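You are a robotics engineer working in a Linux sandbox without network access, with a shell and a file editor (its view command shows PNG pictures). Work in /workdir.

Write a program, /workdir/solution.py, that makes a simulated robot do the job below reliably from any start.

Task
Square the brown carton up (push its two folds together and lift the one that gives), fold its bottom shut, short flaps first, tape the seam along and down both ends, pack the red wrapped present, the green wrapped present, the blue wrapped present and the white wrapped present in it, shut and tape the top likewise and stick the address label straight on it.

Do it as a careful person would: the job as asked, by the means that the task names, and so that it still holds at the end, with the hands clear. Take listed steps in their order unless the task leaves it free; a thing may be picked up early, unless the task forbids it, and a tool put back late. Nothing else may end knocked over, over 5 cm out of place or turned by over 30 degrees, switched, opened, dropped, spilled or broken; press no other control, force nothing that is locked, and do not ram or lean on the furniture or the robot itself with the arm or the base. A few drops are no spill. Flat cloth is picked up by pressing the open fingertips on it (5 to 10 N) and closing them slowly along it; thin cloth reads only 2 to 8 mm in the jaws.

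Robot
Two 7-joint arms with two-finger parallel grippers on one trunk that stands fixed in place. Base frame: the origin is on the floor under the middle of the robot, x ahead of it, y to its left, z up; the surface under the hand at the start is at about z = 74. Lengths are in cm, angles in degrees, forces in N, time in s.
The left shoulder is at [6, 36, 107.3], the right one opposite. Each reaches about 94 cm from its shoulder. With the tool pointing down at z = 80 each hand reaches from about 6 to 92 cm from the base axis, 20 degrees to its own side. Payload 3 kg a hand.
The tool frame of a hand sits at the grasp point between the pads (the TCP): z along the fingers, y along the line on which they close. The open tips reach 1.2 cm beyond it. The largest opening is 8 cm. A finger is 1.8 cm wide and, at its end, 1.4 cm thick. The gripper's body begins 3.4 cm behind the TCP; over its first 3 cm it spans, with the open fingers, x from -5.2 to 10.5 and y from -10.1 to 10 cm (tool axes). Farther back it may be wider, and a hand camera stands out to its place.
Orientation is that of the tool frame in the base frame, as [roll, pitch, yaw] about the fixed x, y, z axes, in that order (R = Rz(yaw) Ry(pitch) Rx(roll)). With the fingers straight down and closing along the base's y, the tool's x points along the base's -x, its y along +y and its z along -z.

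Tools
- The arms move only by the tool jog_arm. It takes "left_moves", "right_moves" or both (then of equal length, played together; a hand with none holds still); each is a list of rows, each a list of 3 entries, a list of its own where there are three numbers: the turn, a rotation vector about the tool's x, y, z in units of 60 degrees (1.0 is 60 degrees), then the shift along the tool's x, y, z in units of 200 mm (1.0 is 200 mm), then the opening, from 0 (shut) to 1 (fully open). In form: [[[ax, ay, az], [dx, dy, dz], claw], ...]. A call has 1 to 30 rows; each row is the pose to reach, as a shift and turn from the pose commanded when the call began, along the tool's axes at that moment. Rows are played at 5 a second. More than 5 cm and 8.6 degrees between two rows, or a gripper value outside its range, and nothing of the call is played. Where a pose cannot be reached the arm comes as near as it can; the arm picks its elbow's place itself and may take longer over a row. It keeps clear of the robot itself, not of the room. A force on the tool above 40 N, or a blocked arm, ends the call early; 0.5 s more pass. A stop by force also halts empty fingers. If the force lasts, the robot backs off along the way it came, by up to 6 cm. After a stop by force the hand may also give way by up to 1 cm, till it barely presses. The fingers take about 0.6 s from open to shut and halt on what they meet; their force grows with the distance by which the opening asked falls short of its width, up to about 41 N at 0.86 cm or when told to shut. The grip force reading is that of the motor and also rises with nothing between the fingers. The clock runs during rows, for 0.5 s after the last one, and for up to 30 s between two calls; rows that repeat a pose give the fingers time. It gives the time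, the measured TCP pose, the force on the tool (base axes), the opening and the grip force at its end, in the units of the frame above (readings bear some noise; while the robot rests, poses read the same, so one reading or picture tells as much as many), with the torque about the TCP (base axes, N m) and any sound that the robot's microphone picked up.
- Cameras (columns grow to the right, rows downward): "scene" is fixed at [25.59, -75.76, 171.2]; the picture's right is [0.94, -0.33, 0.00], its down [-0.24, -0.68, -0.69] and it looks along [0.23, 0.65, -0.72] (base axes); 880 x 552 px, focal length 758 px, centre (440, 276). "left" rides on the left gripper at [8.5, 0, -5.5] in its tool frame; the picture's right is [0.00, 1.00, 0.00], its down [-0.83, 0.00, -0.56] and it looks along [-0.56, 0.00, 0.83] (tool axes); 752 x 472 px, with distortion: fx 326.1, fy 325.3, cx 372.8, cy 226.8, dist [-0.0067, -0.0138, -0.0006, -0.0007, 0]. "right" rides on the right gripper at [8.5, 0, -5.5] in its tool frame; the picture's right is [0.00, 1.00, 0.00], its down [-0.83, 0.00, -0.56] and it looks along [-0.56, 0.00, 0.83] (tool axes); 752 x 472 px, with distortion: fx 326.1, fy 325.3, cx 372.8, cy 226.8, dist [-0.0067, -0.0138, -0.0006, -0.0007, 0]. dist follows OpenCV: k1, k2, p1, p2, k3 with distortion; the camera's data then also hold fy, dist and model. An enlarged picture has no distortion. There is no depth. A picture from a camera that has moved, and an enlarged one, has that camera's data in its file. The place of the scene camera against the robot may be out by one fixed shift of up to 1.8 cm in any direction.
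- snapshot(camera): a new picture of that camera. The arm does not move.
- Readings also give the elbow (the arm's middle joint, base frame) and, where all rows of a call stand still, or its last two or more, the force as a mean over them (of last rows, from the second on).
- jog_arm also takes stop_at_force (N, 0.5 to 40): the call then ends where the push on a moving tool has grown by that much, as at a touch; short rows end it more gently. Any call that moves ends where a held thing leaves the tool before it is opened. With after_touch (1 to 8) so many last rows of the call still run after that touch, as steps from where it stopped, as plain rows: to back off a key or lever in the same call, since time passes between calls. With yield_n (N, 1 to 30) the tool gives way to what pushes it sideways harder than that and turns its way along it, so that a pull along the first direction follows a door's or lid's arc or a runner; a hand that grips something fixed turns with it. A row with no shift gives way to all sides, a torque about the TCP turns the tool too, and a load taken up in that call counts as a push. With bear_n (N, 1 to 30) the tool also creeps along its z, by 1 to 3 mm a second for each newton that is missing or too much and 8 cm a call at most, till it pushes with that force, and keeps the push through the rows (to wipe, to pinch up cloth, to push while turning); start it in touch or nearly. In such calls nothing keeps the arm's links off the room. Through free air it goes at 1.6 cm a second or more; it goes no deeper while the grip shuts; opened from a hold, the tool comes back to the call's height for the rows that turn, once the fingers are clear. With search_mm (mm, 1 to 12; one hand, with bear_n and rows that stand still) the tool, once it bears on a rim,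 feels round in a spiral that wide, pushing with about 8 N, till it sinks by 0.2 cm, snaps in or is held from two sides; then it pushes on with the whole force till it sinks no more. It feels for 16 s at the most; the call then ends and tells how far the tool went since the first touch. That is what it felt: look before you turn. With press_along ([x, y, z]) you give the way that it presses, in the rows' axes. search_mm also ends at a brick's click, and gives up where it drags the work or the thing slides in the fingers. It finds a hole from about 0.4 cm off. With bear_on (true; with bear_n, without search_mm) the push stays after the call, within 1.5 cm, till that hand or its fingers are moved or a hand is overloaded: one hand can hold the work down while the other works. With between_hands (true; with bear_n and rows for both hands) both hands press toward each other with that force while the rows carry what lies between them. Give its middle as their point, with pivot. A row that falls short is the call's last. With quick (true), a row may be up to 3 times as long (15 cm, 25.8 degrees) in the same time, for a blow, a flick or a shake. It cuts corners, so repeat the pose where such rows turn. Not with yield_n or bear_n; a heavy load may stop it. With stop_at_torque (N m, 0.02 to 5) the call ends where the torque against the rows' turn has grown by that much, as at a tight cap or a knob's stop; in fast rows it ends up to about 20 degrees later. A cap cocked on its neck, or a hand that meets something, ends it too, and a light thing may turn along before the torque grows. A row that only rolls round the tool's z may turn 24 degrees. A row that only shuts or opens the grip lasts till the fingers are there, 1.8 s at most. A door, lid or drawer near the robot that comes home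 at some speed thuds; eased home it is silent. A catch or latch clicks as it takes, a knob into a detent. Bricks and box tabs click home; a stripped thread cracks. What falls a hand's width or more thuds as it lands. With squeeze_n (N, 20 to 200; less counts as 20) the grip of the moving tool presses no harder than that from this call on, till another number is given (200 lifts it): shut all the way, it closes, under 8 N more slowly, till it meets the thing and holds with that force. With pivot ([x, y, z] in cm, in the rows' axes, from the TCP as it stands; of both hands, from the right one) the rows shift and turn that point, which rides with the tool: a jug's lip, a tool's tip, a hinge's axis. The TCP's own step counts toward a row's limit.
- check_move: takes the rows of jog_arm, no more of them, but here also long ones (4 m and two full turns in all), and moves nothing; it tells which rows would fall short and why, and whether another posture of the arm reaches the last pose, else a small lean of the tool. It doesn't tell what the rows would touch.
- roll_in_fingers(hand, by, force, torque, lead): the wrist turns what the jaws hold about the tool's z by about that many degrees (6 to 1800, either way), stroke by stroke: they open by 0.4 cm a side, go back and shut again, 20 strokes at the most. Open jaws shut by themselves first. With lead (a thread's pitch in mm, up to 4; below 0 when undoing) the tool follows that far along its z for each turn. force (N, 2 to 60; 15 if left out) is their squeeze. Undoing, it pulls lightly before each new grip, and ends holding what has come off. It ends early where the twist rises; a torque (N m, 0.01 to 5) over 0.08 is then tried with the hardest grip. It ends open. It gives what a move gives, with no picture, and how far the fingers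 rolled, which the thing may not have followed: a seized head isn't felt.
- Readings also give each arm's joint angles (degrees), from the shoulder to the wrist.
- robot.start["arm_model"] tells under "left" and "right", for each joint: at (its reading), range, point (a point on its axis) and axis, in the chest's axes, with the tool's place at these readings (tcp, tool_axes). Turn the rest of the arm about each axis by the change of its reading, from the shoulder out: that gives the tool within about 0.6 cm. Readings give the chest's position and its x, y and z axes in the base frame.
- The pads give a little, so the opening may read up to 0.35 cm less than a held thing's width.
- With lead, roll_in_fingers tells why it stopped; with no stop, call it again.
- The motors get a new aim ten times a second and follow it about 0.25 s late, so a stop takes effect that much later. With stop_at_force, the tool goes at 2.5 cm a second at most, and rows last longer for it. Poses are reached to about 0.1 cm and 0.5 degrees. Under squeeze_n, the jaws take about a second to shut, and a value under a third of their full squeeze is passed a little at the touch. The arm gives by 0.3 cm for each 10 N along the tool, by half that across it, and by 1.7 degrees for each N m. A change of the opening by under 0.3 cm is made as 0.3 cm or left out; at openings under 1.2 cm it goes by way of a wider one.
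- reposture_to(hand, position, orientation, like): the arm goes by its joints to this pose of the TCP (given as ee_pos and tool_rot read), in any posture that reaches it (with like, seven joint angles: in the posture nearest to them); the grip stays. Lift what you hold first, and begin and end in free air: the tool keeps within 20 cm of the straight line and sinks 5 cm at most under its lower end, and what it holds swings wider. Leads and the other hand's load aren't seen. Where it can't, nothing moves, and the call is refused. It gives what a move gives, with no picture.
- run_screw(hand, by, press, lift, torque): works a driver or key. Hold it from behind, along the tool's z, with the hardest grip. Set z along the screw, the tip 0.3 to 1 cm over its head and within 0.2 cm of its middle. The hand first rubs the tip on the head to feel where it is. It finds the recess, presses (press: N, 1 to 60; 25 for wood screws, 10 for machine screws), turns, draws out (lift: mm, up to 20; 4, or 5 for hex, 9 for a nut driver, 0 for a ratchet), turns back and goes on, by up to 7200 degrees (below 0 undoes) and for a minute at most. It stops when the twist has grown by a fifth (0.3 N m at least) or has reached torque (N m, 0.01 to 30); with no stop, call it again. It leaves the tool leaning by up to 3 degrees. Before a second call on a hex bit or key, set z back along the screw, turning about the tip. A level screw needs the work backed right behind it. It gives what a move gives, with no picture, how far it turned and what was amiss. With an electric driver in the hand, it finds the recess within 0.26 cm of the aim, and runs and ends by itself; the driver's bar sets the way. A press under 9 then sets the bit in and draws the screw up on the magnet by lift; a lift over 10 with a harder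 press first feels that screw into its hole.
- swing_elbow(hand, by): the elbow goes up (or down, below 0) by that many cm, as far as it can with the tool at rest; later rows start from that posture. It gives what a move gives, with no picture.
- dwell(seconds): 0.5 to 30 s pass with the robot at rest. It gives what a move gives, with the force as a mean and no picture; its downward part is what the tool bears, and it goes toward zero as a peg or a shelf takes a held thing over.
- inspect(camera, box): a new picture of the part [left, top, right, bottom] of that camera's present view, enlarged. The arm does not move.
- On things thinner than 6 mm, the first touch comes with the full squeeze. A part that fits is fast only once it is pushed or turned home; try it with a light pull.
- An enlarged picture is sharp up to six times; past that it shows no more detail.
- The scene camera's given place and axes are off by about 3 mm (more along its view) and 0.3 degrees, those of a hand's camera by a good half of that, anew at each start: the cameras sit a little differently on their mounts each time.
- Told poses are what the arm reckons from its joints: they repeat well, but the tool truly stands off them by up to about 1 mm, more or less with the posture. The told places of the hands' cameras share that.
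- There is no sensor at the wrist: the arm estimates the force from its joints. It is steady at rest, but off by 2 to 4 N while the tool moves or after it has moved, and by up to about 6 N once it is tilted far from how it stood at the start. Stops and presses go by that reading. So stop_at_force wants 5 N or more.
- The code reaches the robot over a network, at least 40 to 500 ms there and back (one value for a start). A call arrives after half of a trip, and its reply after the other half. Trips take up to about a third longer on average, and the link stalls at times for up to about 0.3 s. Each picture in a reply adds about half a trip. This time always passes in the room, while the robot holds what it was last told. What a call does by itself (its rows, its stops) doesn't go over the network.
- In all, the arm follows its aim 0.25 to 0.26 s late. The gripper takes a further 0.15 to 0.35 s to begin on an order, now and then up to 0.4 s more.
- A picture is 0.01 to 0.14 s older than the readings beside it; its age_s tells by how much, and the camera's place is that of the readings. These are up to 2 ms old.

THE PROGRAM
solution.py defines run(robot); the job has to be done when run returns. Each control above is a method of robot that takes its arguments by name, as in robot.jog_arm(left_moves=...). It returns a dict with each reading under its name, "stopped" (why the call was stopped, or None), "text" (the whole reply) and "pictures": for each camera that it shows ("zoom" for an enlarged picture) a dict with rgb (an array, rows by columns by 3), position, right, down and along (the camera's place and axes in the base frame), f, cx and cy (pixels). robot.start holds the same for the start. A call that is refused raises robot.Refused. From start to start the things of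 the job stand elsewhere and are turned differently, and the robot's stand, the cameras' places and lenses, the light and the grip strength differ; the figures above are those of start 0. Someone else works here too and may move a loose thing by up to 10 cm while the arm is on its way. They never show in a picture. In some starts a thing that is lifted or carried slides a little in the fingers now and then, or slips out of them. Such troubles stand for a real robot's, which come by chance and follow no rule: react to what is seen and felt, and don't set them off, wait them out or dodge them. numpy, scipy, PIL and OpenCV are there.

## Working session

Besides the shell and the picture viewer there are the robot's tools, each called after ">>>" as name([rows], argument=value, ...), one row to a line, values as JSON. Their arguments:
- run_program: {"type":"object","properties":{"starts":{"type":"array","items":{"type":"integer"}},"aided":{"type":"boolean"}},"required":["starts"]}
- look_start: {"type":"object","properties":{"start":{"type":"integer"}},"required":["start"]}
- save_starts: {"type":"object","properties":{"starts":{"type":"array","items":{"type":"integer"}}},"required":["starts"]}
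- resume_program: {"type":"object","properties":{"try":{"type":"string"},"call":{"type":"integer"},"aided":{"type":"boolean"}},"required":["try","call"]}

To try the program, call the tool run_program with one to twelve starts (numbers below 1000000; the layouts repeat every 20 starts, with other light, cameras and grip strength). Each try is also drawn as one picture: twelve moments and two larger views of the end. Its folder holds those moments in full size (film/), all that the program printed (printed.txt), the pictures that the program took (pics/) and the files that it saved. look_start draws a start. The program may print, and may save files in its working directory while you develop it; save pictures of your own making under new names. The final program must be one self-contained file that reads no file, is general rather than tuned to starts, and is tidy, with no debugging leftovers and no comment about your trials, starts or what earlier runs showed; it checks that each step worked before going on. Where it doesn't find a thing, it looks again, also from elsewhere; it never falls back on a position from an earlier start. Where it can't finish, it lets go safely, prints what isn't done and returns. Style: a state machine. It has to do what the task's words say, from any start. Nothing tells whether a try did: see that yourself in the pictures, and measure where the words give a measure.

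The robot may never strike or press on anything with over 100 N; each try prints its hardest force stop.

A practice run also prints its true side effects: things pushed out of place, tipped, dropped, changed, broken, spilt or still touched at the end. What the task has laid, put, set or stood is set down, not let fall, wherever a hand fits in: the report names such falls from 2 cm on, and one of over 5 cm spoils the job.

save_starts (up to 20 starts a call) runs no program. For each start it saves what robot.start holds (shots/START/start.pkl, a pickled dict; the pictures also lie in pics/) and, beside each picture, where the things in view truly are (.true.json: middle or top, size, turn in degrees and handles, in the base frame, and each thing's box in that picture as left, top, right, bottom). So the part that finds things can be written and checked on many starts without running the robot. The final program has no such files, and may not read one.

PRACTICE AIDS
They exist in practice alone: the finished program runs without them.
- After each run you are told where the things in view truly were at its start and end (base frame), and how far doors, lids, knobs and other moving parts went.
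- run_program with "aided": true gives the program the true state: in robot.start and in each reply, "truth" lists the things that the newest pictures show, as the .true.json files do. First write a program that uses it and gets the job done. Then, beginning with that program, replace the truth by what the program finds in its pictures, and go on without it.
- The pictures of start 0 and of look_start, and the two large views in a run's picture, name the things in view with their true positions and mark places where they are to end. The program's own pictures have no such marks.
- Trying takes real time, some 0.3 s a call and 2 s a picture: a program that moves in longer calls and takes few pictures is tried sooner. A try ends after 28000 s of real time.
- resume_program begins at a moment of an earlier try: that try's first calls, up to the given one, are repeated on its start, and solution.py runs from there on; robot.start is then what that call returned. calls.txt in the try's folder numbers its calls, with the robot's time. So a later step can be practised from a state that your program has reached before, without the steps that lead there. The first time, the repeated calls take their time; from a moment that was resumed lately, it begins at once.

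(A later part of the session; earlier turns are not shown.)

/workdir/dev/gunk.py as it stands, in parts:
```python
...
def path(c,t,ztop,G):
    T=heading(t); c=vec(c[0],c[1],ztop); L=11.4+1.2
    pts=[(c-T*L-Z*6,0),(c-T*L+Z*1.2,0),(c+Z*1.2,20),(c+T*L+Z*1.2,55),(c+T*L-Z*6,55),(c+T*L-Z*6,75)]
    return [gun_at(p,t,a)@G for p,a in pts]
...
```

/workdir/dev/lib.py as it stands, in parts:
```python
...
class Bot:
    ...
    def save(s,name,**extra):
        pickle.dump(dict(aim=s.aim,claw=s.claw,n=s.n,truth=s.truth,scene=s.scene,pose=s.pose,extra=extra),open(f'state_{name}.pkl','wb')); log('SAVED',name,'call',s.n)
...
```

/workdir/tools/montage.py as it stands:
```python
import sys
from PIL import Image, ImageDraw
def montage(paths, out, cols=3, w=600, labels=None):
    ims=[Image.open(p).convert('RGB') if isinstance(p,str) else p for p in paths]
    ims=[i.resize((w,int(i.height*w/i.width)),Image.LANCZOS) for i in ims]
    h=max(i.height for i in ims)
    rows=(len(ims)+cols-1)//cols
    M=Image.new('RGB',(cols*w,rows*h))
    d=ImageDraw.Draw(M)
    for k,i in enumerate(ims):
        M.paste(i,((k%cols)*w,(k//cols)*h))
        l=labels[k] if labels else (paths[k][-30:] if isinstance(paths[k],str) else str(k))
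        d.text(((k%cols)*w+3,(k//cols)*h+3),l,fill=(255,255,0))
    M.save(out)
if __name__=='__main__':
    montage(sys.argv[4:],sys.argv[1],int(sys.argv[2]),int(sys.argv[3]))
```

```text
truly, at the start (base frame, cm): brown carton middle [51.2, -1.4, 74.2], turned -86.0 degrees; wrapped present middle [43.1, 30.4, 76.5], turned -36.0 degrees; brown carton inside top [46.7, -1.7, 81.8], turned -86.0 degrees; wrapped present middle [50.8, 24.1, 76.7], turned -43.0 degrees; wrapped present middle [37.8, 23.9, 76.2], turned -41.0 degrees; wrapped present middle [45.5, 17.6, 76.4], turned -34.0 degrees; address label middle [66.8, 27.5, 81.5], turned -85.0 degrees; brown carton left bottom flap middle [42.5, 1.5, 74.8], turned to 0.0 degrees (shut 90.0, open 0.0); brown carton front bottom flap middle [42.3, -2.0, 74.2], turned to 0.0 degrees (shut 90.0, open 0.0); present board middle [44.3, 24.0, 74.4], turned -39.0 degrees; brown carton back bottom flap middle [43.3, -16.9, 75.1], turned to 0.0 degrees (shut 90.0, open 0.0); brown carton left wall middle [50.9, 2.1, 74.8], turned to 2.0 degrees (shut 90.0, open 0.0); label feeder middle [69.4, 27.7, 77.7], turned -85.0 degrees; brown carton back wall middle [52.2, -16.4, 75.1], turned to 178.0 degrees (shut 90.0, open 0.0); brown carton right bottom flap middle [43.9, -20.4, 74.4], turned to -0.0 degrees (shut 90.0, open 0.0); brown carton left top flap middle [59.4, 2.7, 74.8], turned to 0.0 degrees (shut 90.0, open 0.0)
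truly, at the end (base frame, cm): brown carton middle [40.4, -5.9, 79.2], turned 31.0 degrees; address label middle [42.4, -9.1, 84.5], turned -59.0 degrees; brown carton front top flap middle [42.3, -9.2, 84.3], turned to 90.3 degrees (shut 90.0, open 0.0); brown carton right top flap middle [51.0, -8.7, 83.9], turned to 90.0 degrees (shut 90.0, open 0.0); brown carton back top flap middle [46.8, -15.5, 84.3], turned to 90.2 degrees (shut 90.0, open 0.0); brown carton left top flap middle [38.2, -16.0, 83.9], turned to 90.0 degrees (shut 90.0, open 0.0); brown carton right wall middle [54.2, -6.6, 79.2], turned to 87.4 degrees (shut 90.0, open 0.0); brown carton back wall middle [48.8, -18.7, 79.2], turned to 92.6 degrees (shut 90.0, open 0.0); brown carton left wall middle [35.0, -18.1, 79.2], turned to 87.4 degrees (shut 90.0, open 0.0); red tape gun middle [51.0, -35.2, 76.9], turned 3.0 degrees; present board middle [43.0, 25.4, 74.4], turned -41.0 degrees
truly, parts that move: brown carton left bottom flap turns from 90 (shut) to 0 (open) degrees: 0 at the start, 0 to 118.5 on the way, 89.7 at the end; brown carton front bottom flap turns from 90 (shut) to 0 (open) degrees: 0 at the start, -3.8 to 90.3 on the way, 90 at the end; brown carton back bottom flap turns from 90 (shut) to 0 (open) degrees: 0 at the start, -14.4 to 90.3 on the way, 90 at the end; brown carton left wall turns from 90 (shut) to 0 (open) degrees: 2 at the start, 2 to 134.3 on the way, 87.4 at the end; brown carton back wall turns from 90 (shut) to 0 (open) degrees: 178 at the start, 45.7 to 178 on the way, 92.6 at the end; brown carton right bottom flap turns from 90 (shut) to 0 (open) degrees: -0 at the start, -0 to 119.5 on the way, 89.7 at the end; brown carton left top flap turns from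 90 (shut) to 0 (open) degrees: 0 at the start, -0.3 to 120.2 on the way, 90 at the end; brown carton back top flap turns from 90 (shut) to 0 (open) degrees: 0 at the start, -125 to 90.3 on the way, 90.2 at the end
tape: stopped in row 16 (right hand): the held thing left the tool
fetch_gun: the tape gun had to be moved
All done.

start 316: the program ran to its end; ended at 845 s after 404 calls; force stops 0; side effects: none; picture: runs/084_start316/film.png
truly, at the start (base frame, cm): brown carton middle [54.8, -0.2, 74.2], turned -108.0 degrees; wrapped present middle [52.1, 27.2, 76.5], turned -132.0 degrees; brown carton inside top [50.6, 1.1, 81.8], turned -108.0 degrees; wrapped present middle [45.0, 20.2, 76.7], turned -139.0 degrees; wrapped present middle [46.2, 33.2, 76.2], turned -137.0 degrees; wrapped present middle [39.1, 26.1, 76.4], turned -130.0 degrees; address label middle [65.6, 25.5, 81.5], turned -95.0 degrees; brown carton back bottom flap middle [41.8, -11.8, 75.1], turned to 0.0 degrees (shut 90.0, open 0.0); brown carton back wall middle [50.3, -14.5, 75.1], turned to 178.0 degrees (shut 90.0, open 0.0); brown carton front bottom flap middle [46.4, 2.5, 74.2], turned to 0.0 degrees (shut 90.0, open 0.0); brown carton left bottom flap middle [47.8, 5.7, 74.8], turned to 0.0 degrees (shut 90.0, open 0.0); brown carton left wall middle [55.9, 3.1, 74.8], turned to 2.0 degrees (shut 90.0, open 0.0); brown carton right bottom flap middle [41.1, -15.3, 74.4], turned to -0.0 degrees (shut 90.0, open 0.0); brown carton right wall middle [49.2, -17.9, 74.4], turned to 2.0 degrees (shut 90.0, open 0.0); brown carton back top flap middle [58.8, -17.2, 75.1], turned to 0.0 degrees (shut 90.0, open 0.0); brown carton front top flap middle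 [63.3, -2.9, 74.2], turned to 0.0 degrees (shut 90.0, open 0.0)
truly, at the end (base frame, cm): brown carton middle [47.3, -10.9, 79.2], turned 22.0 degrees; address label middle [48.9, -14.5, 84.5], turned -67.0 degrees; brown carton front top flap middle [48.7, -14.4, 84.3], turned to 90.1 degrees (shut 90.0, open 0.0); brown carton right top flap middle [57.4, -15.2, 83.9], turned to 89.9 degrees (shut 90.0, open 0.0); brown carton back top flap middle [52.3, -21.3, 84.3], turned to 90.2 degrees (shut 90.0, open 0.0); brown carton left top flap middle [43.6, -20.5, 83.9], turned to 89.9 degrees (shut 90.0, open 0.0); brown carton right wall middle [60.8, -13.6, 79.2], turned to 87.4 degrees (shut 90.0, open 0.0); brown carton left wall middle [40.2, -22.1, 79.2], turned to 87.4 degrees (shut 90.0, open 0.0); red tape gun middle [58.1, -45.0, 76.9], turned 18.0 degrees; brown carton back wall middle [53.7, -24.8, 79.2], turned to 92.6 degrees (shut 90.0, open 0.0); present board middle [45.6, 26.7, 74.4], turned -135.0 degrees; label feeder middle [68.2, 25.2, 77.7], turned -95.0 degrees; carton leaflet middle [86.9, -0.6, 87.3], turned -88.0 degrees
truly, parts that move: brown carton back bottom flap turns from 90 (shut) to 0 (open) degrees: 0 at the start, -11.8 to 90.3 on the way, 90 at the end; brown carton back wall turns from 90 (shut) to 0 (open) degrees: 178 at the start, 45 to 178 on the way, 92.6 at the end; brown carton front bottom flap turns from 90 (shut) to 0 (open) degrees: 0 at the start, -4.3 to 90.3 on the way, 90 at the end; brown carton left bottom flap turns from 90 (shut) to 0 (open) degrees: 0 at the start, 0 to 118.1 on the way, 89.7 at the end; brown carton left wall turns from 90 (shut) to 0 (open) degrees: 2 at the start, 2 to 135 on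 the way, 87.4 at the end; brown carton right bottom flap turns from 90 (shut) to 0 (open) degrees: -0 at the start, -0 to 121.8 on the way, 89.7 at the end; brown carton right wall turns from 90 (shut) to 0 (open) degrees: 2 at the start, 2 to 135 on the way, 87.4 at the end; brown carton back top flap turns from 90 (shut) to 0 (open) degrees: 0 at the start, -123.2 to 90.3 on the way, 90.2 at the end
All done.

start 317: the program ran to its end; ended at 807 s after 404 calls; force stops 0; side effects: none; picture: runs/084_start317/film.png
truly, at the start (base frame, cm): brown carton middle [45.2, -5.4, 74.2], turned -79.0 degrees; wrapped present middle [30.7, 26.0, 76.5], turned 63.0 degrees; brown carton inside top [40.8, -6.2, 81.8], turned -79.0 degrees; wrapped present middle [35.6, 34.7, 76.7], turned 56.0 degrees; wrapped present middle [38.0, 21.9, 76.2], turned 58.0 degrees; wrapped present middle [42.9, 30.6, 76.4], turned 65.0 degrees; address label middle [59.6, 28.8, 81.5], turned -80.0 degrees; present board middle [36.8, 28.3, 74.4], turned 60.0 degrees; label feeder middle [62.1, 29.2, 77.7], turned -80.0 degrees; brown carton left bottom flap middle [36.2, -3.5, 74.8], turned to 0.0 degrees (shut 90.0, open 0.0); brown carton left wall middle [44.5, -1.9, 74.8], turned to 2.0 degrees (shut 90.0, open 0.0); brown carton front bottom flap middle [36.5, -7.1, 74.2], turned to 0.0 degrees (shut 90.0, open 0.0); brown carton left top flap middle [52.9, -0.3, 74.8], turned to 0.0 degrees (shut 90.0, open 0.0); brown carton front top flap middle [53.9, -3.7, 74.2], turned to 0.0 degrees (shut 90.0, open 0.0); brown carton back wall middle [48.1, -20.1, 75.1], turned to 178.0 degrees (shut 90.0, open 0.0); brown carton back bottom flap middle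 [39.3, -21.8, 75.1], turned to 0.0 degrees (shut 90.0, open 0.0)
truly, at the end (base frame, cm): brown carton middle [45.5, -7.7, 79.2], turned 20.0 degrees; address label middle [46.8, -11.5, 84.5], turned -69.0 degrees; brown carton front top flap middle [46.8, -11.3, 84.3], turned to 90.3 degrees (shut 90.0, open 0.0); brown carton right top flap middle [55.4, -12.5, 83.9], turned to 90.0 degrees (shut 90.0, open 0.0); brown carton back top flap middle [50.0, -18.3, 84.3], turned to 90.2 degrees (shut 90.0, open 0.0); brown carton left top flap middle [41.4, -17.2, 83.9], turned to 90.0 degrees (shut 90.0, open 0.0); brown carton right wall middle [58.9, -11.1, 79.2], turned to 87.4 degrees (shut 90.0, open 0.0); red tape gun middle [42.5, -40.4, 76.9], turned 12.0 degrees; brown carton left wall middle [37.9, -18.6, 79.2], turned to 87.4 degrees (shut 90.0, open 0.0); brown carton back wall middle [51.3, -21.9, 79.2], turned to 92.6 degrees (shut 90.0, open 0.0); carton leaflet middle [78.7, -2.2, 87.3], turned -73.0 degrees; label feeder middle [62.1, 29.2, 77.7], turned -80.0 degrees
truly, parts that move: brown carton left bottom flap turns from 90 (shut) to 0 (open) degrees: 0 at the start, 0 to 121 on the way, 89.7 at the end; brown carton left wall turns from 90 (shut) to 0 (open) degrees: 2 at the start, 2 to 134.7 on the way, 87.4 at the end; brown carton front bottom flap turns from 90 (shut) to 0 (open) degrees: 0 at the start, -4.4 to 90.3 on the way, 90 at the end; brown carton left top flap turns from 90 (shut) to 0 (open) degrees: 0 at the start, -0.5 to 118.6 on the way, 90 at the end; brown carton front top flap turns from 90 (shut) to 0 (open) degrees: 0 at the start, -126.6 to 90.3 on the way, 90.3 at the end; brown carton back wall turns from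 90 (shut) to 0 (open) degrees: 178 at the start, 45.3 to 178 on the way, 92.6 at the end; brown carton back bottom flap turns from 90 (shut) to 0 (open) degrees: 0 at the start, -16.5 to 90.3 on the way, 90 at the end; brown carton right wall turns from 90 (shut) to 0 (open) degrees: 2 at the start, 2 to 134.7 on the way, 87.4 at the end
pack: stopped in row 2 (left hand): the held thing left the tool
All done.

start 318: the program ran to its end; ended at 806 s after 380 calls; force stops 0; side effects: none; picture: runs/084_start318/film.png
truly, at the start (base frame, cm): brown carton middle [51.5, -1.0, 74.2], turned -90.0 degrees; wrapped present middle [41.5, 24.5, 76.5], turned 91.0 degrees; brown carton inside top [47.0, -1.0, 81.8], turned -90.0 degrees; wrapped present middle [41.9, 34.5, 76.7], turned 84.0 degrees; wrapped present middle [49.9, 24.2, 76.2], turned 86.0 degrees; wrapped present middle [50.3, 34.2, 76.4], turned 93.0 degrees; address label middle [65.4, 24.5, 81.5], turned -90.0 degrees; brown carton left wall middle [51.5, 2.5, 74.8], turned to 2.0 degrees (shut 90.0, open 0.0); brown carton front bottom flap middle [42.6, -1.0, 74.2], turned to 0.0 degrees (shut 90.0, open 0.0); brown carton left bottom flap middle [43.0, 2.5, 74.8], turned to 0.0 degrees (shut 90.0, open 0.0); brown carton back wall middle [51.5, -16.0, 75.1], turned to 178.0 degrees (shut 90.0, open 0.0); brown carton back bottom flap middle [42.6, -16.0, 75.1], turned to 0.0 degrees (shut 90.0, open 0.0); brown carton left top flap middle [60.0, 2.5, 74.8], turned to 0.0 degrees (shut 90.0, open 0.0); brown carton front top flap middle [60.4, -1.0, 74.2], turned to 0.0 degrees (shut 90.0, open 0.0); brown carton right wall middle [51.5, -19.5, 74.4], turned to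 2.0 degrees (shut 90.0, open 0.0); brown carton back top flap middle [60.4, -16.0, 75.1], turned to 0.0 degrees (shut 90.0, open 0.0)
truly, at the end (base frame, cm): brown carton middle [52.1, 10.1, 79.2], turned 0.0 degrees; address label middle [51.9, 6.0, 84.5], turned -89.0 degrees; brown carton front top flap middle [52.1, 6.3, 84.3], turned to 90.3 degrees (shut 90.0, open 0.0); brown carton back top flap middle [52.8, -1.4, 84.3], turned to 90.2 degrees (shut 90.0, open 0.0); brown carton left top flap middle [45.1, 2.5, 83.9], turned to 90.0 degrees (shut 90.0, open 0.0); brown carton right top flap middle [59.9, 2.3, 83.9], turned to 90.0 degrees (shut 90.0, open 0.0); brown carton back wall middle [52.9, -5.3, 79.2], turned to 92.6 degrees (shut 90.0, open 0.0); brown carton left wall middle [41.3, 2.3, 79.2], turned to 87.4 degrees (shut 90.0, open 0.0); brown carton right wall middle [63.7, 2.5, 79.2], turned to 87.4 degrees (shut 90.0, open 0.0); red tape gun middle [53.4, -37.9, 76.9], turned 10.0 degrees; label feeder middle [68.0, 24.5, 77.7], turned -90.0 degrees; carton leaflet middle [84.5, -3.5, 87.3], turned -90.0 degrees; present board middle [45.9, 29.3, 74.4], turned 88.0 degrees
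truly, parts that move: brown carton left wall turns from 90 (shut) to 0 (open) degrees: 2 at the start, 2 to 135 on the way, 87.4 at the end; brown carton front bottom flap turns from 90 (shut) to 0 (open) degrees: 0 at the start, -4.2 to 90.3 on the way, 90 at the end; brown carton left bottom flap turns from 90 (shut) to 0 (open) degrees: 0 at the start, 0 to 101.9 on the way, 89.7 at the end; brown carton back wall turns from 90 (shut) to 0 (open) degrees: 178 at the start, 45 to 178 on the way, 92.6 at the end; brown carton back bottom flap turns from 90 (shut) to 0 (open) degrees: 0 at the start, -14.6 to 90.3 on the way, 90 at the end; brown carton left top flap turns from 90 (shut) to 0 (open) degrees: 0 at the start, -0.9 to 118.3 on the way, 90 at the end; brown carton front top flap turns from 90 (shut) to 0 (open) degrees: 0 at the start, -126.3 to 90.3 on the way, 90.3 at the end; brown carton right wall turns from 90 (shut) to 0 (open) degrees: 2 at the start, 2 to 135 on the way, 87.4 at the end
All done.

start 319: the program ran to its end; ended at 877 s after 416 calls; force stops 0; side effects: none; picture: runs/084_start319/film.png
truly, at the start (base frame, cm): brown carton middle [54.8, -0.8, 74.2], turned -91.0 degrees; wrapped present middle [42.2, 24.0, 76.5], turned 131.0 degrees; brown carton inside top [50.3, -0.7, 81.8], turned -91.0 degrees; wrapped present middle [36.0, 31.9, 76.7], turned 124.0 degrees; wrapped present middle [48.8, 29.2, 76.2], turned 126.0 degrees; wrapped present middle [42.6, 37.1, 76.4], turned 133.0 degrees; address label middle [67.4, 21.2, 81.5], turned -101.0 degrees; brown carton back top flap middle [63.3, -16.0, 75.1], turned to 0.0 degrees (shut 90.0, open 0.0); brown carton back wall middle [54.4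, -15.8, 75.1], turned to 178.0 degrees (shut 90.0, open 0.0); brown carton front top flap middle [63.6, -1.0, 74.2], turned to 0.0 degrees (shut 90.0, open 0.0); brown carton left top flap middle [63.3, 2.5, 74.8], turned to 0.0 degrees (shut 90.0, open 0.0); brown carton left wall middle [54.8, 2.7, 74.8], turned to 2.0 degrees (shut 90.0, open 0.0); brown carton back bottom flap middle [45.5, -15.6, 75.1], turned to 0.0 degrees (shut 90.0, open 0.0); carton leaflet middle [83.6, -9.9, 87.3], turned -99.0 degrees; present board middle [42.4, 30.6, 74.4], turned 128.0 degrees; brown carton front bottom flap middle [45.9, -0.6, 74.2], turned to 0.0 degrees (shut 90.0, open 0.0)
truly, at the end (base frame, cm): brown carton middle [50.2, 10.8, 79.2], turned 1.0 degrees; address label middle [50.3, 6.8, 84.5], turned -89.0 degrees; brown carton front top flap middle [50.3, 6.9, 84.3], turned to 90.3 degrees (shut 90.0, open 0.0); brown carton back top flap middle [51.0, -0.8, 84.3], turned to 90.2 degrees (shut 90.0, open 0.0); brown carton left top flap middle [43.3, 3.1, 83.9], turned to 90.0 degrees (shut 90.0, open 0.0); brown carton right top flap middle [58.0, 3.1, 83.9], turned to 90.0 degrees (shut 90.0, open 0.0); brown carton back wall middle [51.1, -4.6, 79.2], turned to 92.6 degrees (shut 90.0, open 0.0); brown carton left wall middle [39.5, 2.9, 79.2], turned to 87.4 degrees (shut 90.0, open 0.0); brown carton right wall middle [61.8, 3.3, 79.2], turned to 87.4 degrees (shut 90.0, open 0.0); label feeder middle [69.9, 20.7, 77.7], turned -101.0 degrees; carton leaflet middle [83.6, -9.9, 87.3], turned -99.0 degrees; present board middle [42.4, 30.6, 74.4], turned 128.0 degrees; red tape gun middle [57.3, -47.9, 76.9], turned -12.0 degrees
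truly, parts that move: brown carton back top flap turns from 90 (shut) to 0 (open) degrees: 0 at the start, -124.5 to 90.3 on the way, 90.2 at the end; brown carton back wall turns from 90 (shut) to 0 (open) degrees: 178 at the start, 45.1 to 178 on the way, 92.6 at the end; brown carton front top flap turns from 90 (shut) to 0 (open) degrees: 0 at the start, -126.5 to 90.3 on the way, 90.3 at the end; brown carton left top flap turns from 90 (shut) to 0 (open) degrees: 0 at the start, -0.5 to 118.9 on the way, 90 at the end; brown carton left wall turns from 90 (shut) to 0 (open) degrees: 2 at the start, 2 to 135 on the way, 87.4 at the end; brown carton back bottom flap turns from 90 (shut) to 0 (open) degrees: 0 at the start, -17.5 to 90.3 on the way, 90 at the end; brown carton front bottom flap turns from 90 (shut) to 0 (open) degrees: 0 at the start, -3.2 to 90.3 on the way, 90 at the end; brown carton left bottom flap turns from 90 (shut) to 0 (open) degrees: 0 at the start, 0 to 118.5 on the way, 89.7 at the end
All done.

start 320: the program ran to its end; ended at 856 s after 403 calls; force stops 0; side effects: none; picture: runs/084_start320/film.png
truly, at the start (base frame, cm): brown carton middle [62.3, -3.4, 74.2], turned -173.0 degrees; wrapped present middle [56.3, 33.1, 76.5], turned -129.0 degrees; brown carton inside top [61.7, 1.1, 81.8], turned -173.0 degrees; wrapped present middle [49.6, 25.7, 76.7], turned -136.0 degrees; wrapped present middle [50.0, 38.7, 76.2], turned -134.0 degrees; wrapped present middle [43.3, 31.3, 76.4], turned -127.0 degrees; address label middle [70.4, 24.5, 81.5], turned -90.0 degrees; present board middle [49.8, 32.2, 74.4], turned -132.0 degrees; label feeder middle [73.0, 24.5, 77.7], turned -90.0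 degrees; brown carton left top flap middle [66.9, -11.3, 74.8], turned to 0.0 degrees (shut 90.0, open 0.0); brown carton front top flap middle [63.4, -12.2, 74.2], turned to 0.0 degrees (shut 90.0, open 0.0); brown carton left wall middle [65.8, -2.9, 74.8], turned to 2.0 degrees (shut 90.0, open 0.0); carton leaflet middle [89.5, -3.5, 87.3], turned -90.0 degrees; brown carton back top flap middle [48.6, -14.1, 75.1], turned to 0.0 degrees (shut 90.0, open 0.0); red tape gun middle [58.5, -38.0, 76.9], turned 10.0 degrees; brown carton left bottom flap middle [64.7, 5.5, 74.8], turned to 0.0 degrees (shut 90.0, open 0.0)
truly, at the end (base frame, cm): brown carton middle [51.8, 12.4, 79.2], turned 5.0 degrees; address label middle [51.4, 8.3, 84.5], turned -84.0 degrees; brown carton front top flap middle [52.1, 8.6, 84.3], turned to 90.3 degrees (shut 90.0, open 0.0); brown carton back top flap middle [53.4, 0.9, 84.3], turned to 90.1 degrees (shut 90.0, open 0.0); brown carton left top flap middle [45.4, 4.2, 83.9], turned to 90.0 degrees (shut 90.0, open 0.0); brown carton right top flap middle [60.1, 5.3, 83.9], turned to 90.0 degrees (shut 90.0, open 0.0); brown carton back wall middle [53.8, -2.9, 79.2], turned to 92.5 degrees (shut 90.0, open 0.0); brown carton left wall middle [41.6, 3.7, 79.2], turned to 87.5 degrees (shut 90.0, open 0.0); brown carton right wall middle [63.9, 5.7, 79.2], turned to 87.5 degrees (shut 90.0, open 0.0); label feeder middle [73.0, 24.5, 77.7], turned -90.0 degrees; present board middle [49.8, 32.2, 74.4], turned -132.0 degrees
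truly, parts that move: brown carton left top flap turns from 90 (shut) to 0 (open) degrees: 0 at the start, -0.4 to 117.8 on the way, 90 at the end; brown carton front top flap turns from 90 (shut) to 0 (open) degrees: 0 at the start, -126.9 to 90.3 on the way, 90.3 at the end; brown carton left wall turns from 90 (shut) to 0 (open) degrees: 2 at the start, 2 to 134.9 on the way, 87.5 at the end; brown carton back top flap turns from 90 (shut) to 0 (open) degrees: 0 at the start, -125.2 to 90.3 on the way, 90.1 at the end; brown carton left bottom flap turns from 90 (shut) to 0 (open) degrees: 0 at the start, 0 to 118.8 on the way, 89.7 at the end; brown carton back bottom flap turns from 90 (shut) to 0 (open) degrees: 0 at the start, -19.2 to 90.3 on the way, 90 at the end; brown carton front bottom flap turns from 90 (shut) to 0 (open) degrees: 0 at the start, -2.8 to 90.3 on the way, 90 at the end; brown carton back wall turns from 90 (shut) to 0 (open) degrees: 178 at the start, 45.1 to 178 on the way, 92.5 at the end
All done.

start 321: the program ran to its end; ended at 872 s after 478 calls; force stops 0; side effects: none; picture: runs/084_start321/film.png
truly, at the start (base frame, cm): brown carton middle [53.0, -2.3, 74.2], turned -99.0 degrees; wrapped present middle [45.2, 17.6, 76.5], turned 143.0 degrees; brown carton inside top [48.6, -1.6, 81.8], turned -99.0 degrees; wrapped present middle [37.6, 24.0, 76.7], turned 136.0 degrees; wrapped present middle [50.6, 24.0, 76.2], turned 138.0 degrees; wrapped present middle [43.0, 30.4, 76.4], turned 145.0 degrees; address label middle [64.3, 25.5, 81.5], turned -106.0 degrees; brown carton front bottom flap middle [44.3, -0.9, 74.2], turned to 0.0 degrees (shut 90.0, open 0.0); brown carton left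 wall middle [53.6, 1.1, 74.8], turned to 2.0 degrees (shut 90.0, open 0.0); brown carton left bottom flap middle [45.2, 2.5, 74.8], turned to 0.0 degrees (shut 90.0, open 0.0); brown carton back wall middle [50.6, -17.1, 75.1], turned to 178.0 degrees (shut 90.0, open 0.0); brown carton back bottom flap middle [41.9, -15.7, 75.1], turned to 0.0 degrees (shut 90.0, open 0.0); brown carton right bottom flap middle [41.7, -19.2, 74.4], turned to -0.0 degrees (shut 90.0, open 0.0); brown carton right wall middle [50.0, -20.6, 74.4], turned to 2.0 degrees (shut 90.0, open 0.0); brown carton front top flap middle [61.8, -3.8, 74.2], turned to 0.0 degrees (shut 90.0, open 0.0); brown carton left top flap middle [62.0, -0.2, 74.8], turned to 0.0 degrees (shut 90.0, open 0.0)
truly, at the end (base frame, cm): brown carton middle [40.4, -3.1, 79.2], turned 27.0 degrees; address label middle [42.4, -6.5, 84.5], turned -62.0 degrees; brown carton front top flap middle [42.2, -6.5, 84.3], turned to 90.3 degrees (shut 90.0, open 0.0); brown carton back top flap middle [46.3, -13.0, 84.3], turned to 90.1 degrees (shut 90.0, open 0.0); brown carton right top flap middle [50.8, -6.5, 83.9], turned to 90.0 degrees (shut 90.0, open 0.0); brown carton left top flap middle [37.6, -13.0, 83.9], turned to 90.0 degrees (shut 90.0, open 0.0); brown carton back wall middle [48.0, -16.4, 79.2], turned to 92.6 degrees (shut 90.0, open 0.0); brown carton right wall middle [54.2, -4.6, 79.2], turned to 87.4 degrees (shut 90.0, open 0.0); brown carton left wall middle [34.3, -14.9, 79.2], turned to 87.4 degrees (shut 90.0, open 0.0); red tape gun middle [56.7, -45.4, 76.9], turned 26.0 degrees
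truly, parts that move: brown carton front bottom flap turns from 90 (shut) to 0 (open) degrees: 0 at the start, -3.1 to 90.3 on the way, 90 at the end; brown carton left wall turns from 90 (shut) to 0 (open) degrees: 2 at the start, 2 to 135 on the way, 87.4 at the end; brown carton left bottom flap turns from 90 (shut) to 0 (open) degrees: 0 at the start, 0 to 119 on the way, 89.7 at the end; brown carton back wall turns from 90 (shut) to 0 (open) degrees: 178 at the start, 45 to 178 on the way, 92.6 at the end; brown carton back bottom flap turns from 90 (shut) to 0 (open) degrees: 0 at the start, -18.2 to 90.3 on the way, 90 at the end; brown carton right bottom flap turns from 90 (shut) to 0 (open) degrees: -0 at the start, -0 to 120.3 on the way, 89.7 at the end; brown carton right wall turns from 90 (shut) to 0 (open) degrees: 2 at the start, 2 to 135 on the way, 87.4 at the end; brown carton front top flap turns from 90 (shut) to 0 (open) degrees: 0 at the start, -126.8 to 90.3 on the way, 90.3 at the end
tape: stopped in row 19 (right hand): the held thing left the tool
fetch_gun: the tape gun had to be moved
All done.

start 322: the program ran to its end; ended at 773 s after 393 calls; force stops 0; side effects: none; picture: runs/084_start322/film.png
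truly, at the start (base frame, cm): brown carton middle [52.7, -1.7, 74.2], turned -85.0 degrees; wrapped present middle [42.3, 19.1, 76.5], turned 93.0 degrees; brown carton inside top [48.3, -2.1, 81.8], turned -85.0 degrees; wrapped present middle [42.3, 29.1, 76.7], turned 86.0 degrees; wrapped present middle [50.7, 19.1, 76.2], turned 88.0 degrees; wrapped present middle [50.7, 29.1, 76.4], turned 95.0 degrees; address label middle [73.4, 28.8, 81.5], turned -113.0 degrees; brown carton left bottom flap middle [44.0, 1.0, 74.8], turned to 0.0 degrees (shut 90.0, open 0.0); brown carton front bottom flap middle [43.9, -2.5, 74.2], turned to 0.0 degrees (shut 90.0, open 0.0); brown carton back bottom flap middle [45.2, -17.4, 75.1], turned to 0.0 degrees (shut 90.0, open 0.0); brown carton left wall middle [52.4, 1.8, 74.8], turned to 2.0 degrees (shut 90.0, open 0.0); present board middle [46.5, 24.1, 74.4], turned 90.0 degrees; brown carton back wall middle [54.1, -16.7, 75.1], turned to 178.0 degrees (shut 90.0, open 0.0); brown carton right bottom flap middle [45.9, -20.9, 74.4], turned to -0.0 degrees (shut 90.0, open 0.0); brown carton right wall middle [54.4, -20.2, 74.4], turned to 2.0 degrees (shut 90.0, open 0.0); brown carton left top flap middle [60.9, 2.5, 74.8], turned to 0.0 degrees (shut 90.0, open 0.0)
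truly, at the end (base frame, cm): brown carton middle [51.1, 4.7, 79.2], turned 14.0 degrees; address label middle [51.7, 0.9, 84.5], turned -75.0 degrees; brown carton front top flap middle [52.0, 1.0, 84.3], turned to 90.3 degrees (shut 90.0, open 0.0); brown carton back top flap middle [54.5, -6.3, 84.3], turned to 90.2 degrees (shut 90.0, open 0.0); brown carton left top flap middle [46.1, -4.3, 83.9], turned to 90.0 degrees (shut 90.0, open 0.0); brown carton right top flap middle [60.4, -1.0, 83.9], turned to 90.0 degrees (shut 90.0, open 0.0); brown carton back wall middle [55.4, -10.0, 79.2], turned to 92.5 degrees (shut 90.0, open 0.0); brown carton left wall middle [42.4, -5.4, 79.2], turned to 87.5 degrees (shut 90.0, open 0.0); brown carton right wall middle [64.1, 0.1, 79.2], turned to 87.5 degrees (shut 90.0, open 0.0); brown carton back bottom flap middle [54.5, -6.3, 74.2], turned to 90.0 degrees (shut 90.0, open 0.0); red tape gun middle [61.0, -35.1, 76.9], turned 10.0 degrees; present board middle [46.5, 24.1, 74.4], turned 90.0 degrees
truly, parts that move: brown carton left bottom flap turns from 90 (shut) to 0 (open) degrees: 0 at the start, 0 to 120.8 on the way, 89.7 at the end; brown carton front bottom flap turns from 90 (shut) to 0 (open) degrees: 0 at the start, -4.1 to 90.3 on the way, 90 at the end; brown carton back bottom flap turns from 90 (shut) to 0 (open) degrees: 0 at the start, -12.6 to 90.3 on the way, 90 at the end; brown carton left wall turns from 90 (shut) to 0 (open) degrees: 2 at the start, 2 to 134.7 on the way, 87.5 at the end; brown carton back wall turns from 90 (shut) to 0 (open) degrees: 178 at the start, 45.3 to 178 on the way, 92.5 at the end; brown carton right bottom flap turns from 90 (shut) to 0 (open) degrees: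 -0 at the start, -0 to 120.6 on the way, 89.7 at the end; brown carton right wall turns from 90 (shut) to 0 (open) degrees: 2 at the start, 2 to 134.7 on the way, 87.5 at the end; brown carton left top flap turns from 90 (shut) to 0 (open) degrees: 0 at the start, -0.2 to 119.4 on the way, 90 at the end
All done.

start 323: the program ran to its end; ended at 798 s after 412 calls; force stops 0; side effects: none; picture: runs/084_start323/film.png
truly, at the start (base frame, cm): brown carton middle [68.6, 6.0, 74.2], turned -87.0 degrees; wrapped present middle [55.0, 27.5, 76.5], turned 93.0 degrees; brown carton inside top [64.2, 5.8, 81.8], turned -87.0 degrees; wrapped present middle [55.1, 37.5, 76.7], turned 86.0 degrees; wrapped present middle [63.4, 27.4, 76.2], turned 88.0 degrees; wrapped present middle [63.5, 37.4, 76.4], turned 95.0 degrees; address label middle [83.7, 26.4, 81.5], turned -79.0 degrees; present board middle [59.3, 32.4, 74.4], turned 90.0 degrees; brown carton back bottom flap middle [60.4, -9.4, 75.1], turned to 0.0 degrees (shut 90.0, open 0.0); brown carton back wall middle [69.3, -9.0, 75.1], turned to 178.0 degrees (shut 90.0, open 0.0); brown carton right bottom flap middle [61.0, -12.9, 74.4], turned to -0.0 degrees (shut 90.0, open 0.0); brown carton front bottom flap middle [59.7, 5.6, 74.2], turned to 0.0 degrees (shut 90.0, open 0.0); brown carton left bottom flap middle [60.0, 9.1, 74.8], turned to 0.0 degrees (shut 90.0, open 0.0); brown carton right wall middle [69.5, -12.5, 74.4], turned to 2.0 degrees (shut 90.0, open 0.0); brown carton left wall middle [68.5, 9.5, 74.8], turned to 2.0 degrees (shut 90.0, open 0.0); brown carton back top flap middle [78.2, -8.5, 75.1], turned to 0.0 degrees (shut 90.0, open 0.0)
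truly, at the end (base frame, cm): brown carton middle [58.7, 8.3, 79.2], turned 0.0 degrees; address label middle [58.7, 4.0, 84.5], turned -90.0 degrees; brown carton front top flap middle [58.7, 4.4, 84.3], turned to 90.3 degrees (shut 90.0, open 0.0); brown carton back top flap middle [59.4, -3.3, 84.3], turned to 90.2 degrees (shut 90.0, open 0.0); brown carton left top flap middle [51.7, 0.7, 83.9], turned to 90.0 degrees (shut 90.0, open 0.0); brown carton right top flap middle [66.4, 0.5, 83.9], turned to 90.0 degrees (shut 90.0, open 0.0); brown carton back wall middle [59.4, -7.1, 79.2], turned to 92.6 degrees (shut 90.0, open 0.0); brown carton left wall middle [47.9, 0.5, 79.2], turned to 87.4 degrees (shut 90.0, open 0.0); brown carton right wall middle [70.2, 0.6, 79.2], turned to 87.4 degrees (shut 90.0, open 0.0); red tape gun middle [70.0, -31.9, 76.9], turned -6.0 degrees
truly, parts that move: brown carton back bottom flap turns from 90 (shut) to 0 (open) degrees: 0 at the start, -13.7 to 90.3 on the way, 90 at the end; brown carton back wall turns from 90 (shut) to 0 (open) degrees: 178 at the start, 45 to 178 on the way, 92.6 at the end; brown carton right bottom flap turns from 90 (shut) to 0 (open) degrees: -0 at the start, -0 to 121.3 on the way, 89.7 at the end; brown carton front bottom flap turns from 90 (shut) to 0 (open) degrees: 0 at the start, -3.1 to 90.3 on the way, 90 at the end; brown carton left bottom flap turns from 90 (shut) to 0 (open) degrees: 0 at the start, 0 to 116.5 on the way, 89.7 at the end; brown carton right wall turns from 90 (shut) to 0 (open) degrees: 2 at the start, 2 to 135 on the way, 87.4 at the end; brown carton left wall turns from 90 (shut) to 0 (open) degrees: 2 at the start, 2 to 135 on the way, 87.4 at the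 end; brown carton back top flap turns from 90 (shut) to 0 (open) degrees: 0 at the start, -125.4 to 90.3 on the way, 90.2 at the end
tape: stopped in row 11 (right hand): the held thing left the tool
All done.
```

```bash
cd /workdir; cmp solution.py dev/main_084.py && echo same; for s in 312 313 314 315 316 317 318 319 320 321 322 323; do ls runs/084_start$s/film | tail -1; done | tr '\n' ' '; python3 tools/montage.py view/m.png 4 470 $(for s in 312 313 314 315 316 317 318 319 320 321 322 323; do ls runs/084_start$s/film/* | tail -1; done)
```

```text
same
11_965s.png 11_803s.png 11_952s.png 11_962s.png 11_845s.png 11_807s.png 11_806s.png 11_877s.png 11_856s.png 11_872s.png 11_773s.png 11_798s.png 
```

View /workdir/view/m.png

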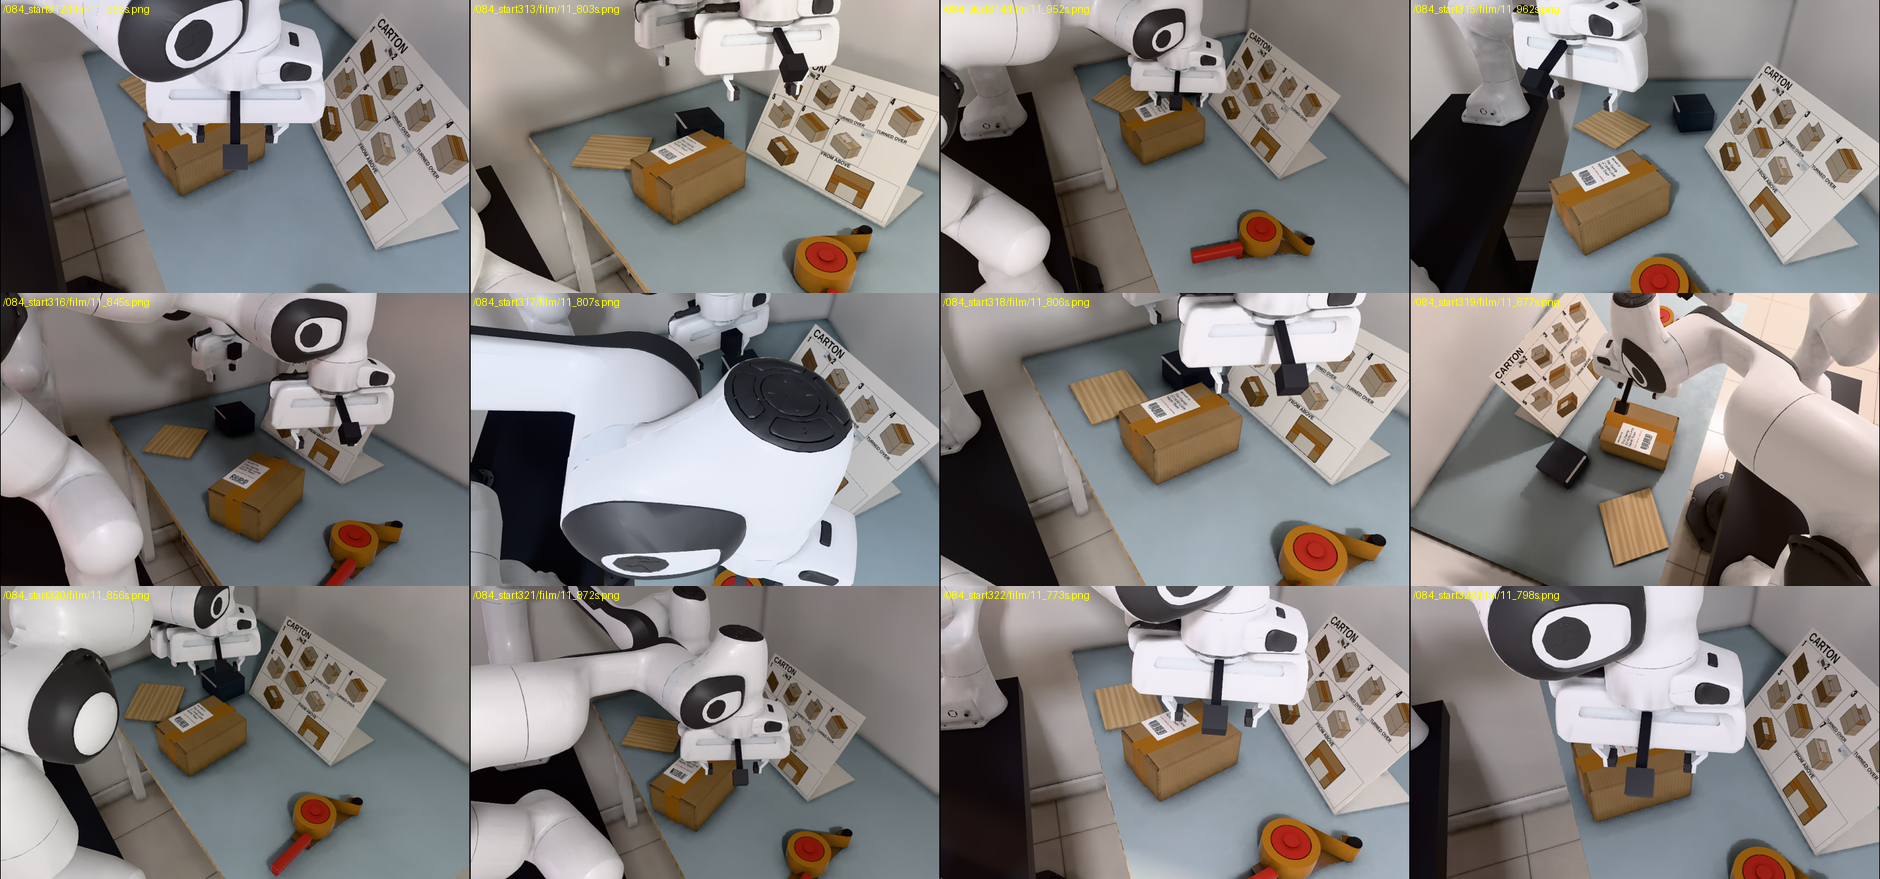

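```bash
cd /workdir; cat > /tmp/t.py <<'EOF'
import sys; sys.path.insert(0,'/workdir/dev')
from plain import *
from PIL import ImageDraw
tiles=[]
for s in range(312,324):
    run=f'/workdir/runs/084_start{s}'
    L=sorted(int(f.split('/')[-1][:3]) for f in glob.glob(run+'/pics/*_left.png')); R=set(int(f.split('/')[-1][:3]) for f in glob.glob(run+'/pics/*_right.png'))
    singles=[n for n in L if n+1 not in R and n]
    # the pair after the last present was packed: first pair after the last single left picture before the label
    packs=singles[:-3]; n=next(m for m in L if m>packs[-1] and m+1 in R)
    a=Image.open(f'{run}/pics/{n+1:03d}_right.png').convert('RGB').crop((190,90,560,400)); b=Image.open(f'{run}/pics/{L[-1]:03d}_left.png').convert('RGB').crop((90,20,660,400)).resize((465,310))
    t=Image.new('RGB',(835,310)); t.paste(a,(0,0)); t.paste(b,(370,0)); ImageDraw.Draw(t).text((3,3),str(s),fill=(255,255,0)); tiles.append(t.resize((668,248)))
im=Image.new('RGB',(668*3,248*4))
for i,t in enumerate(tiles): im.paste(t,(668*(i%3),248*(i//3)))
im.save('/workdir/view/m.png')
EOF
python3 /tmp/t.py
```

```text
(no output)
```

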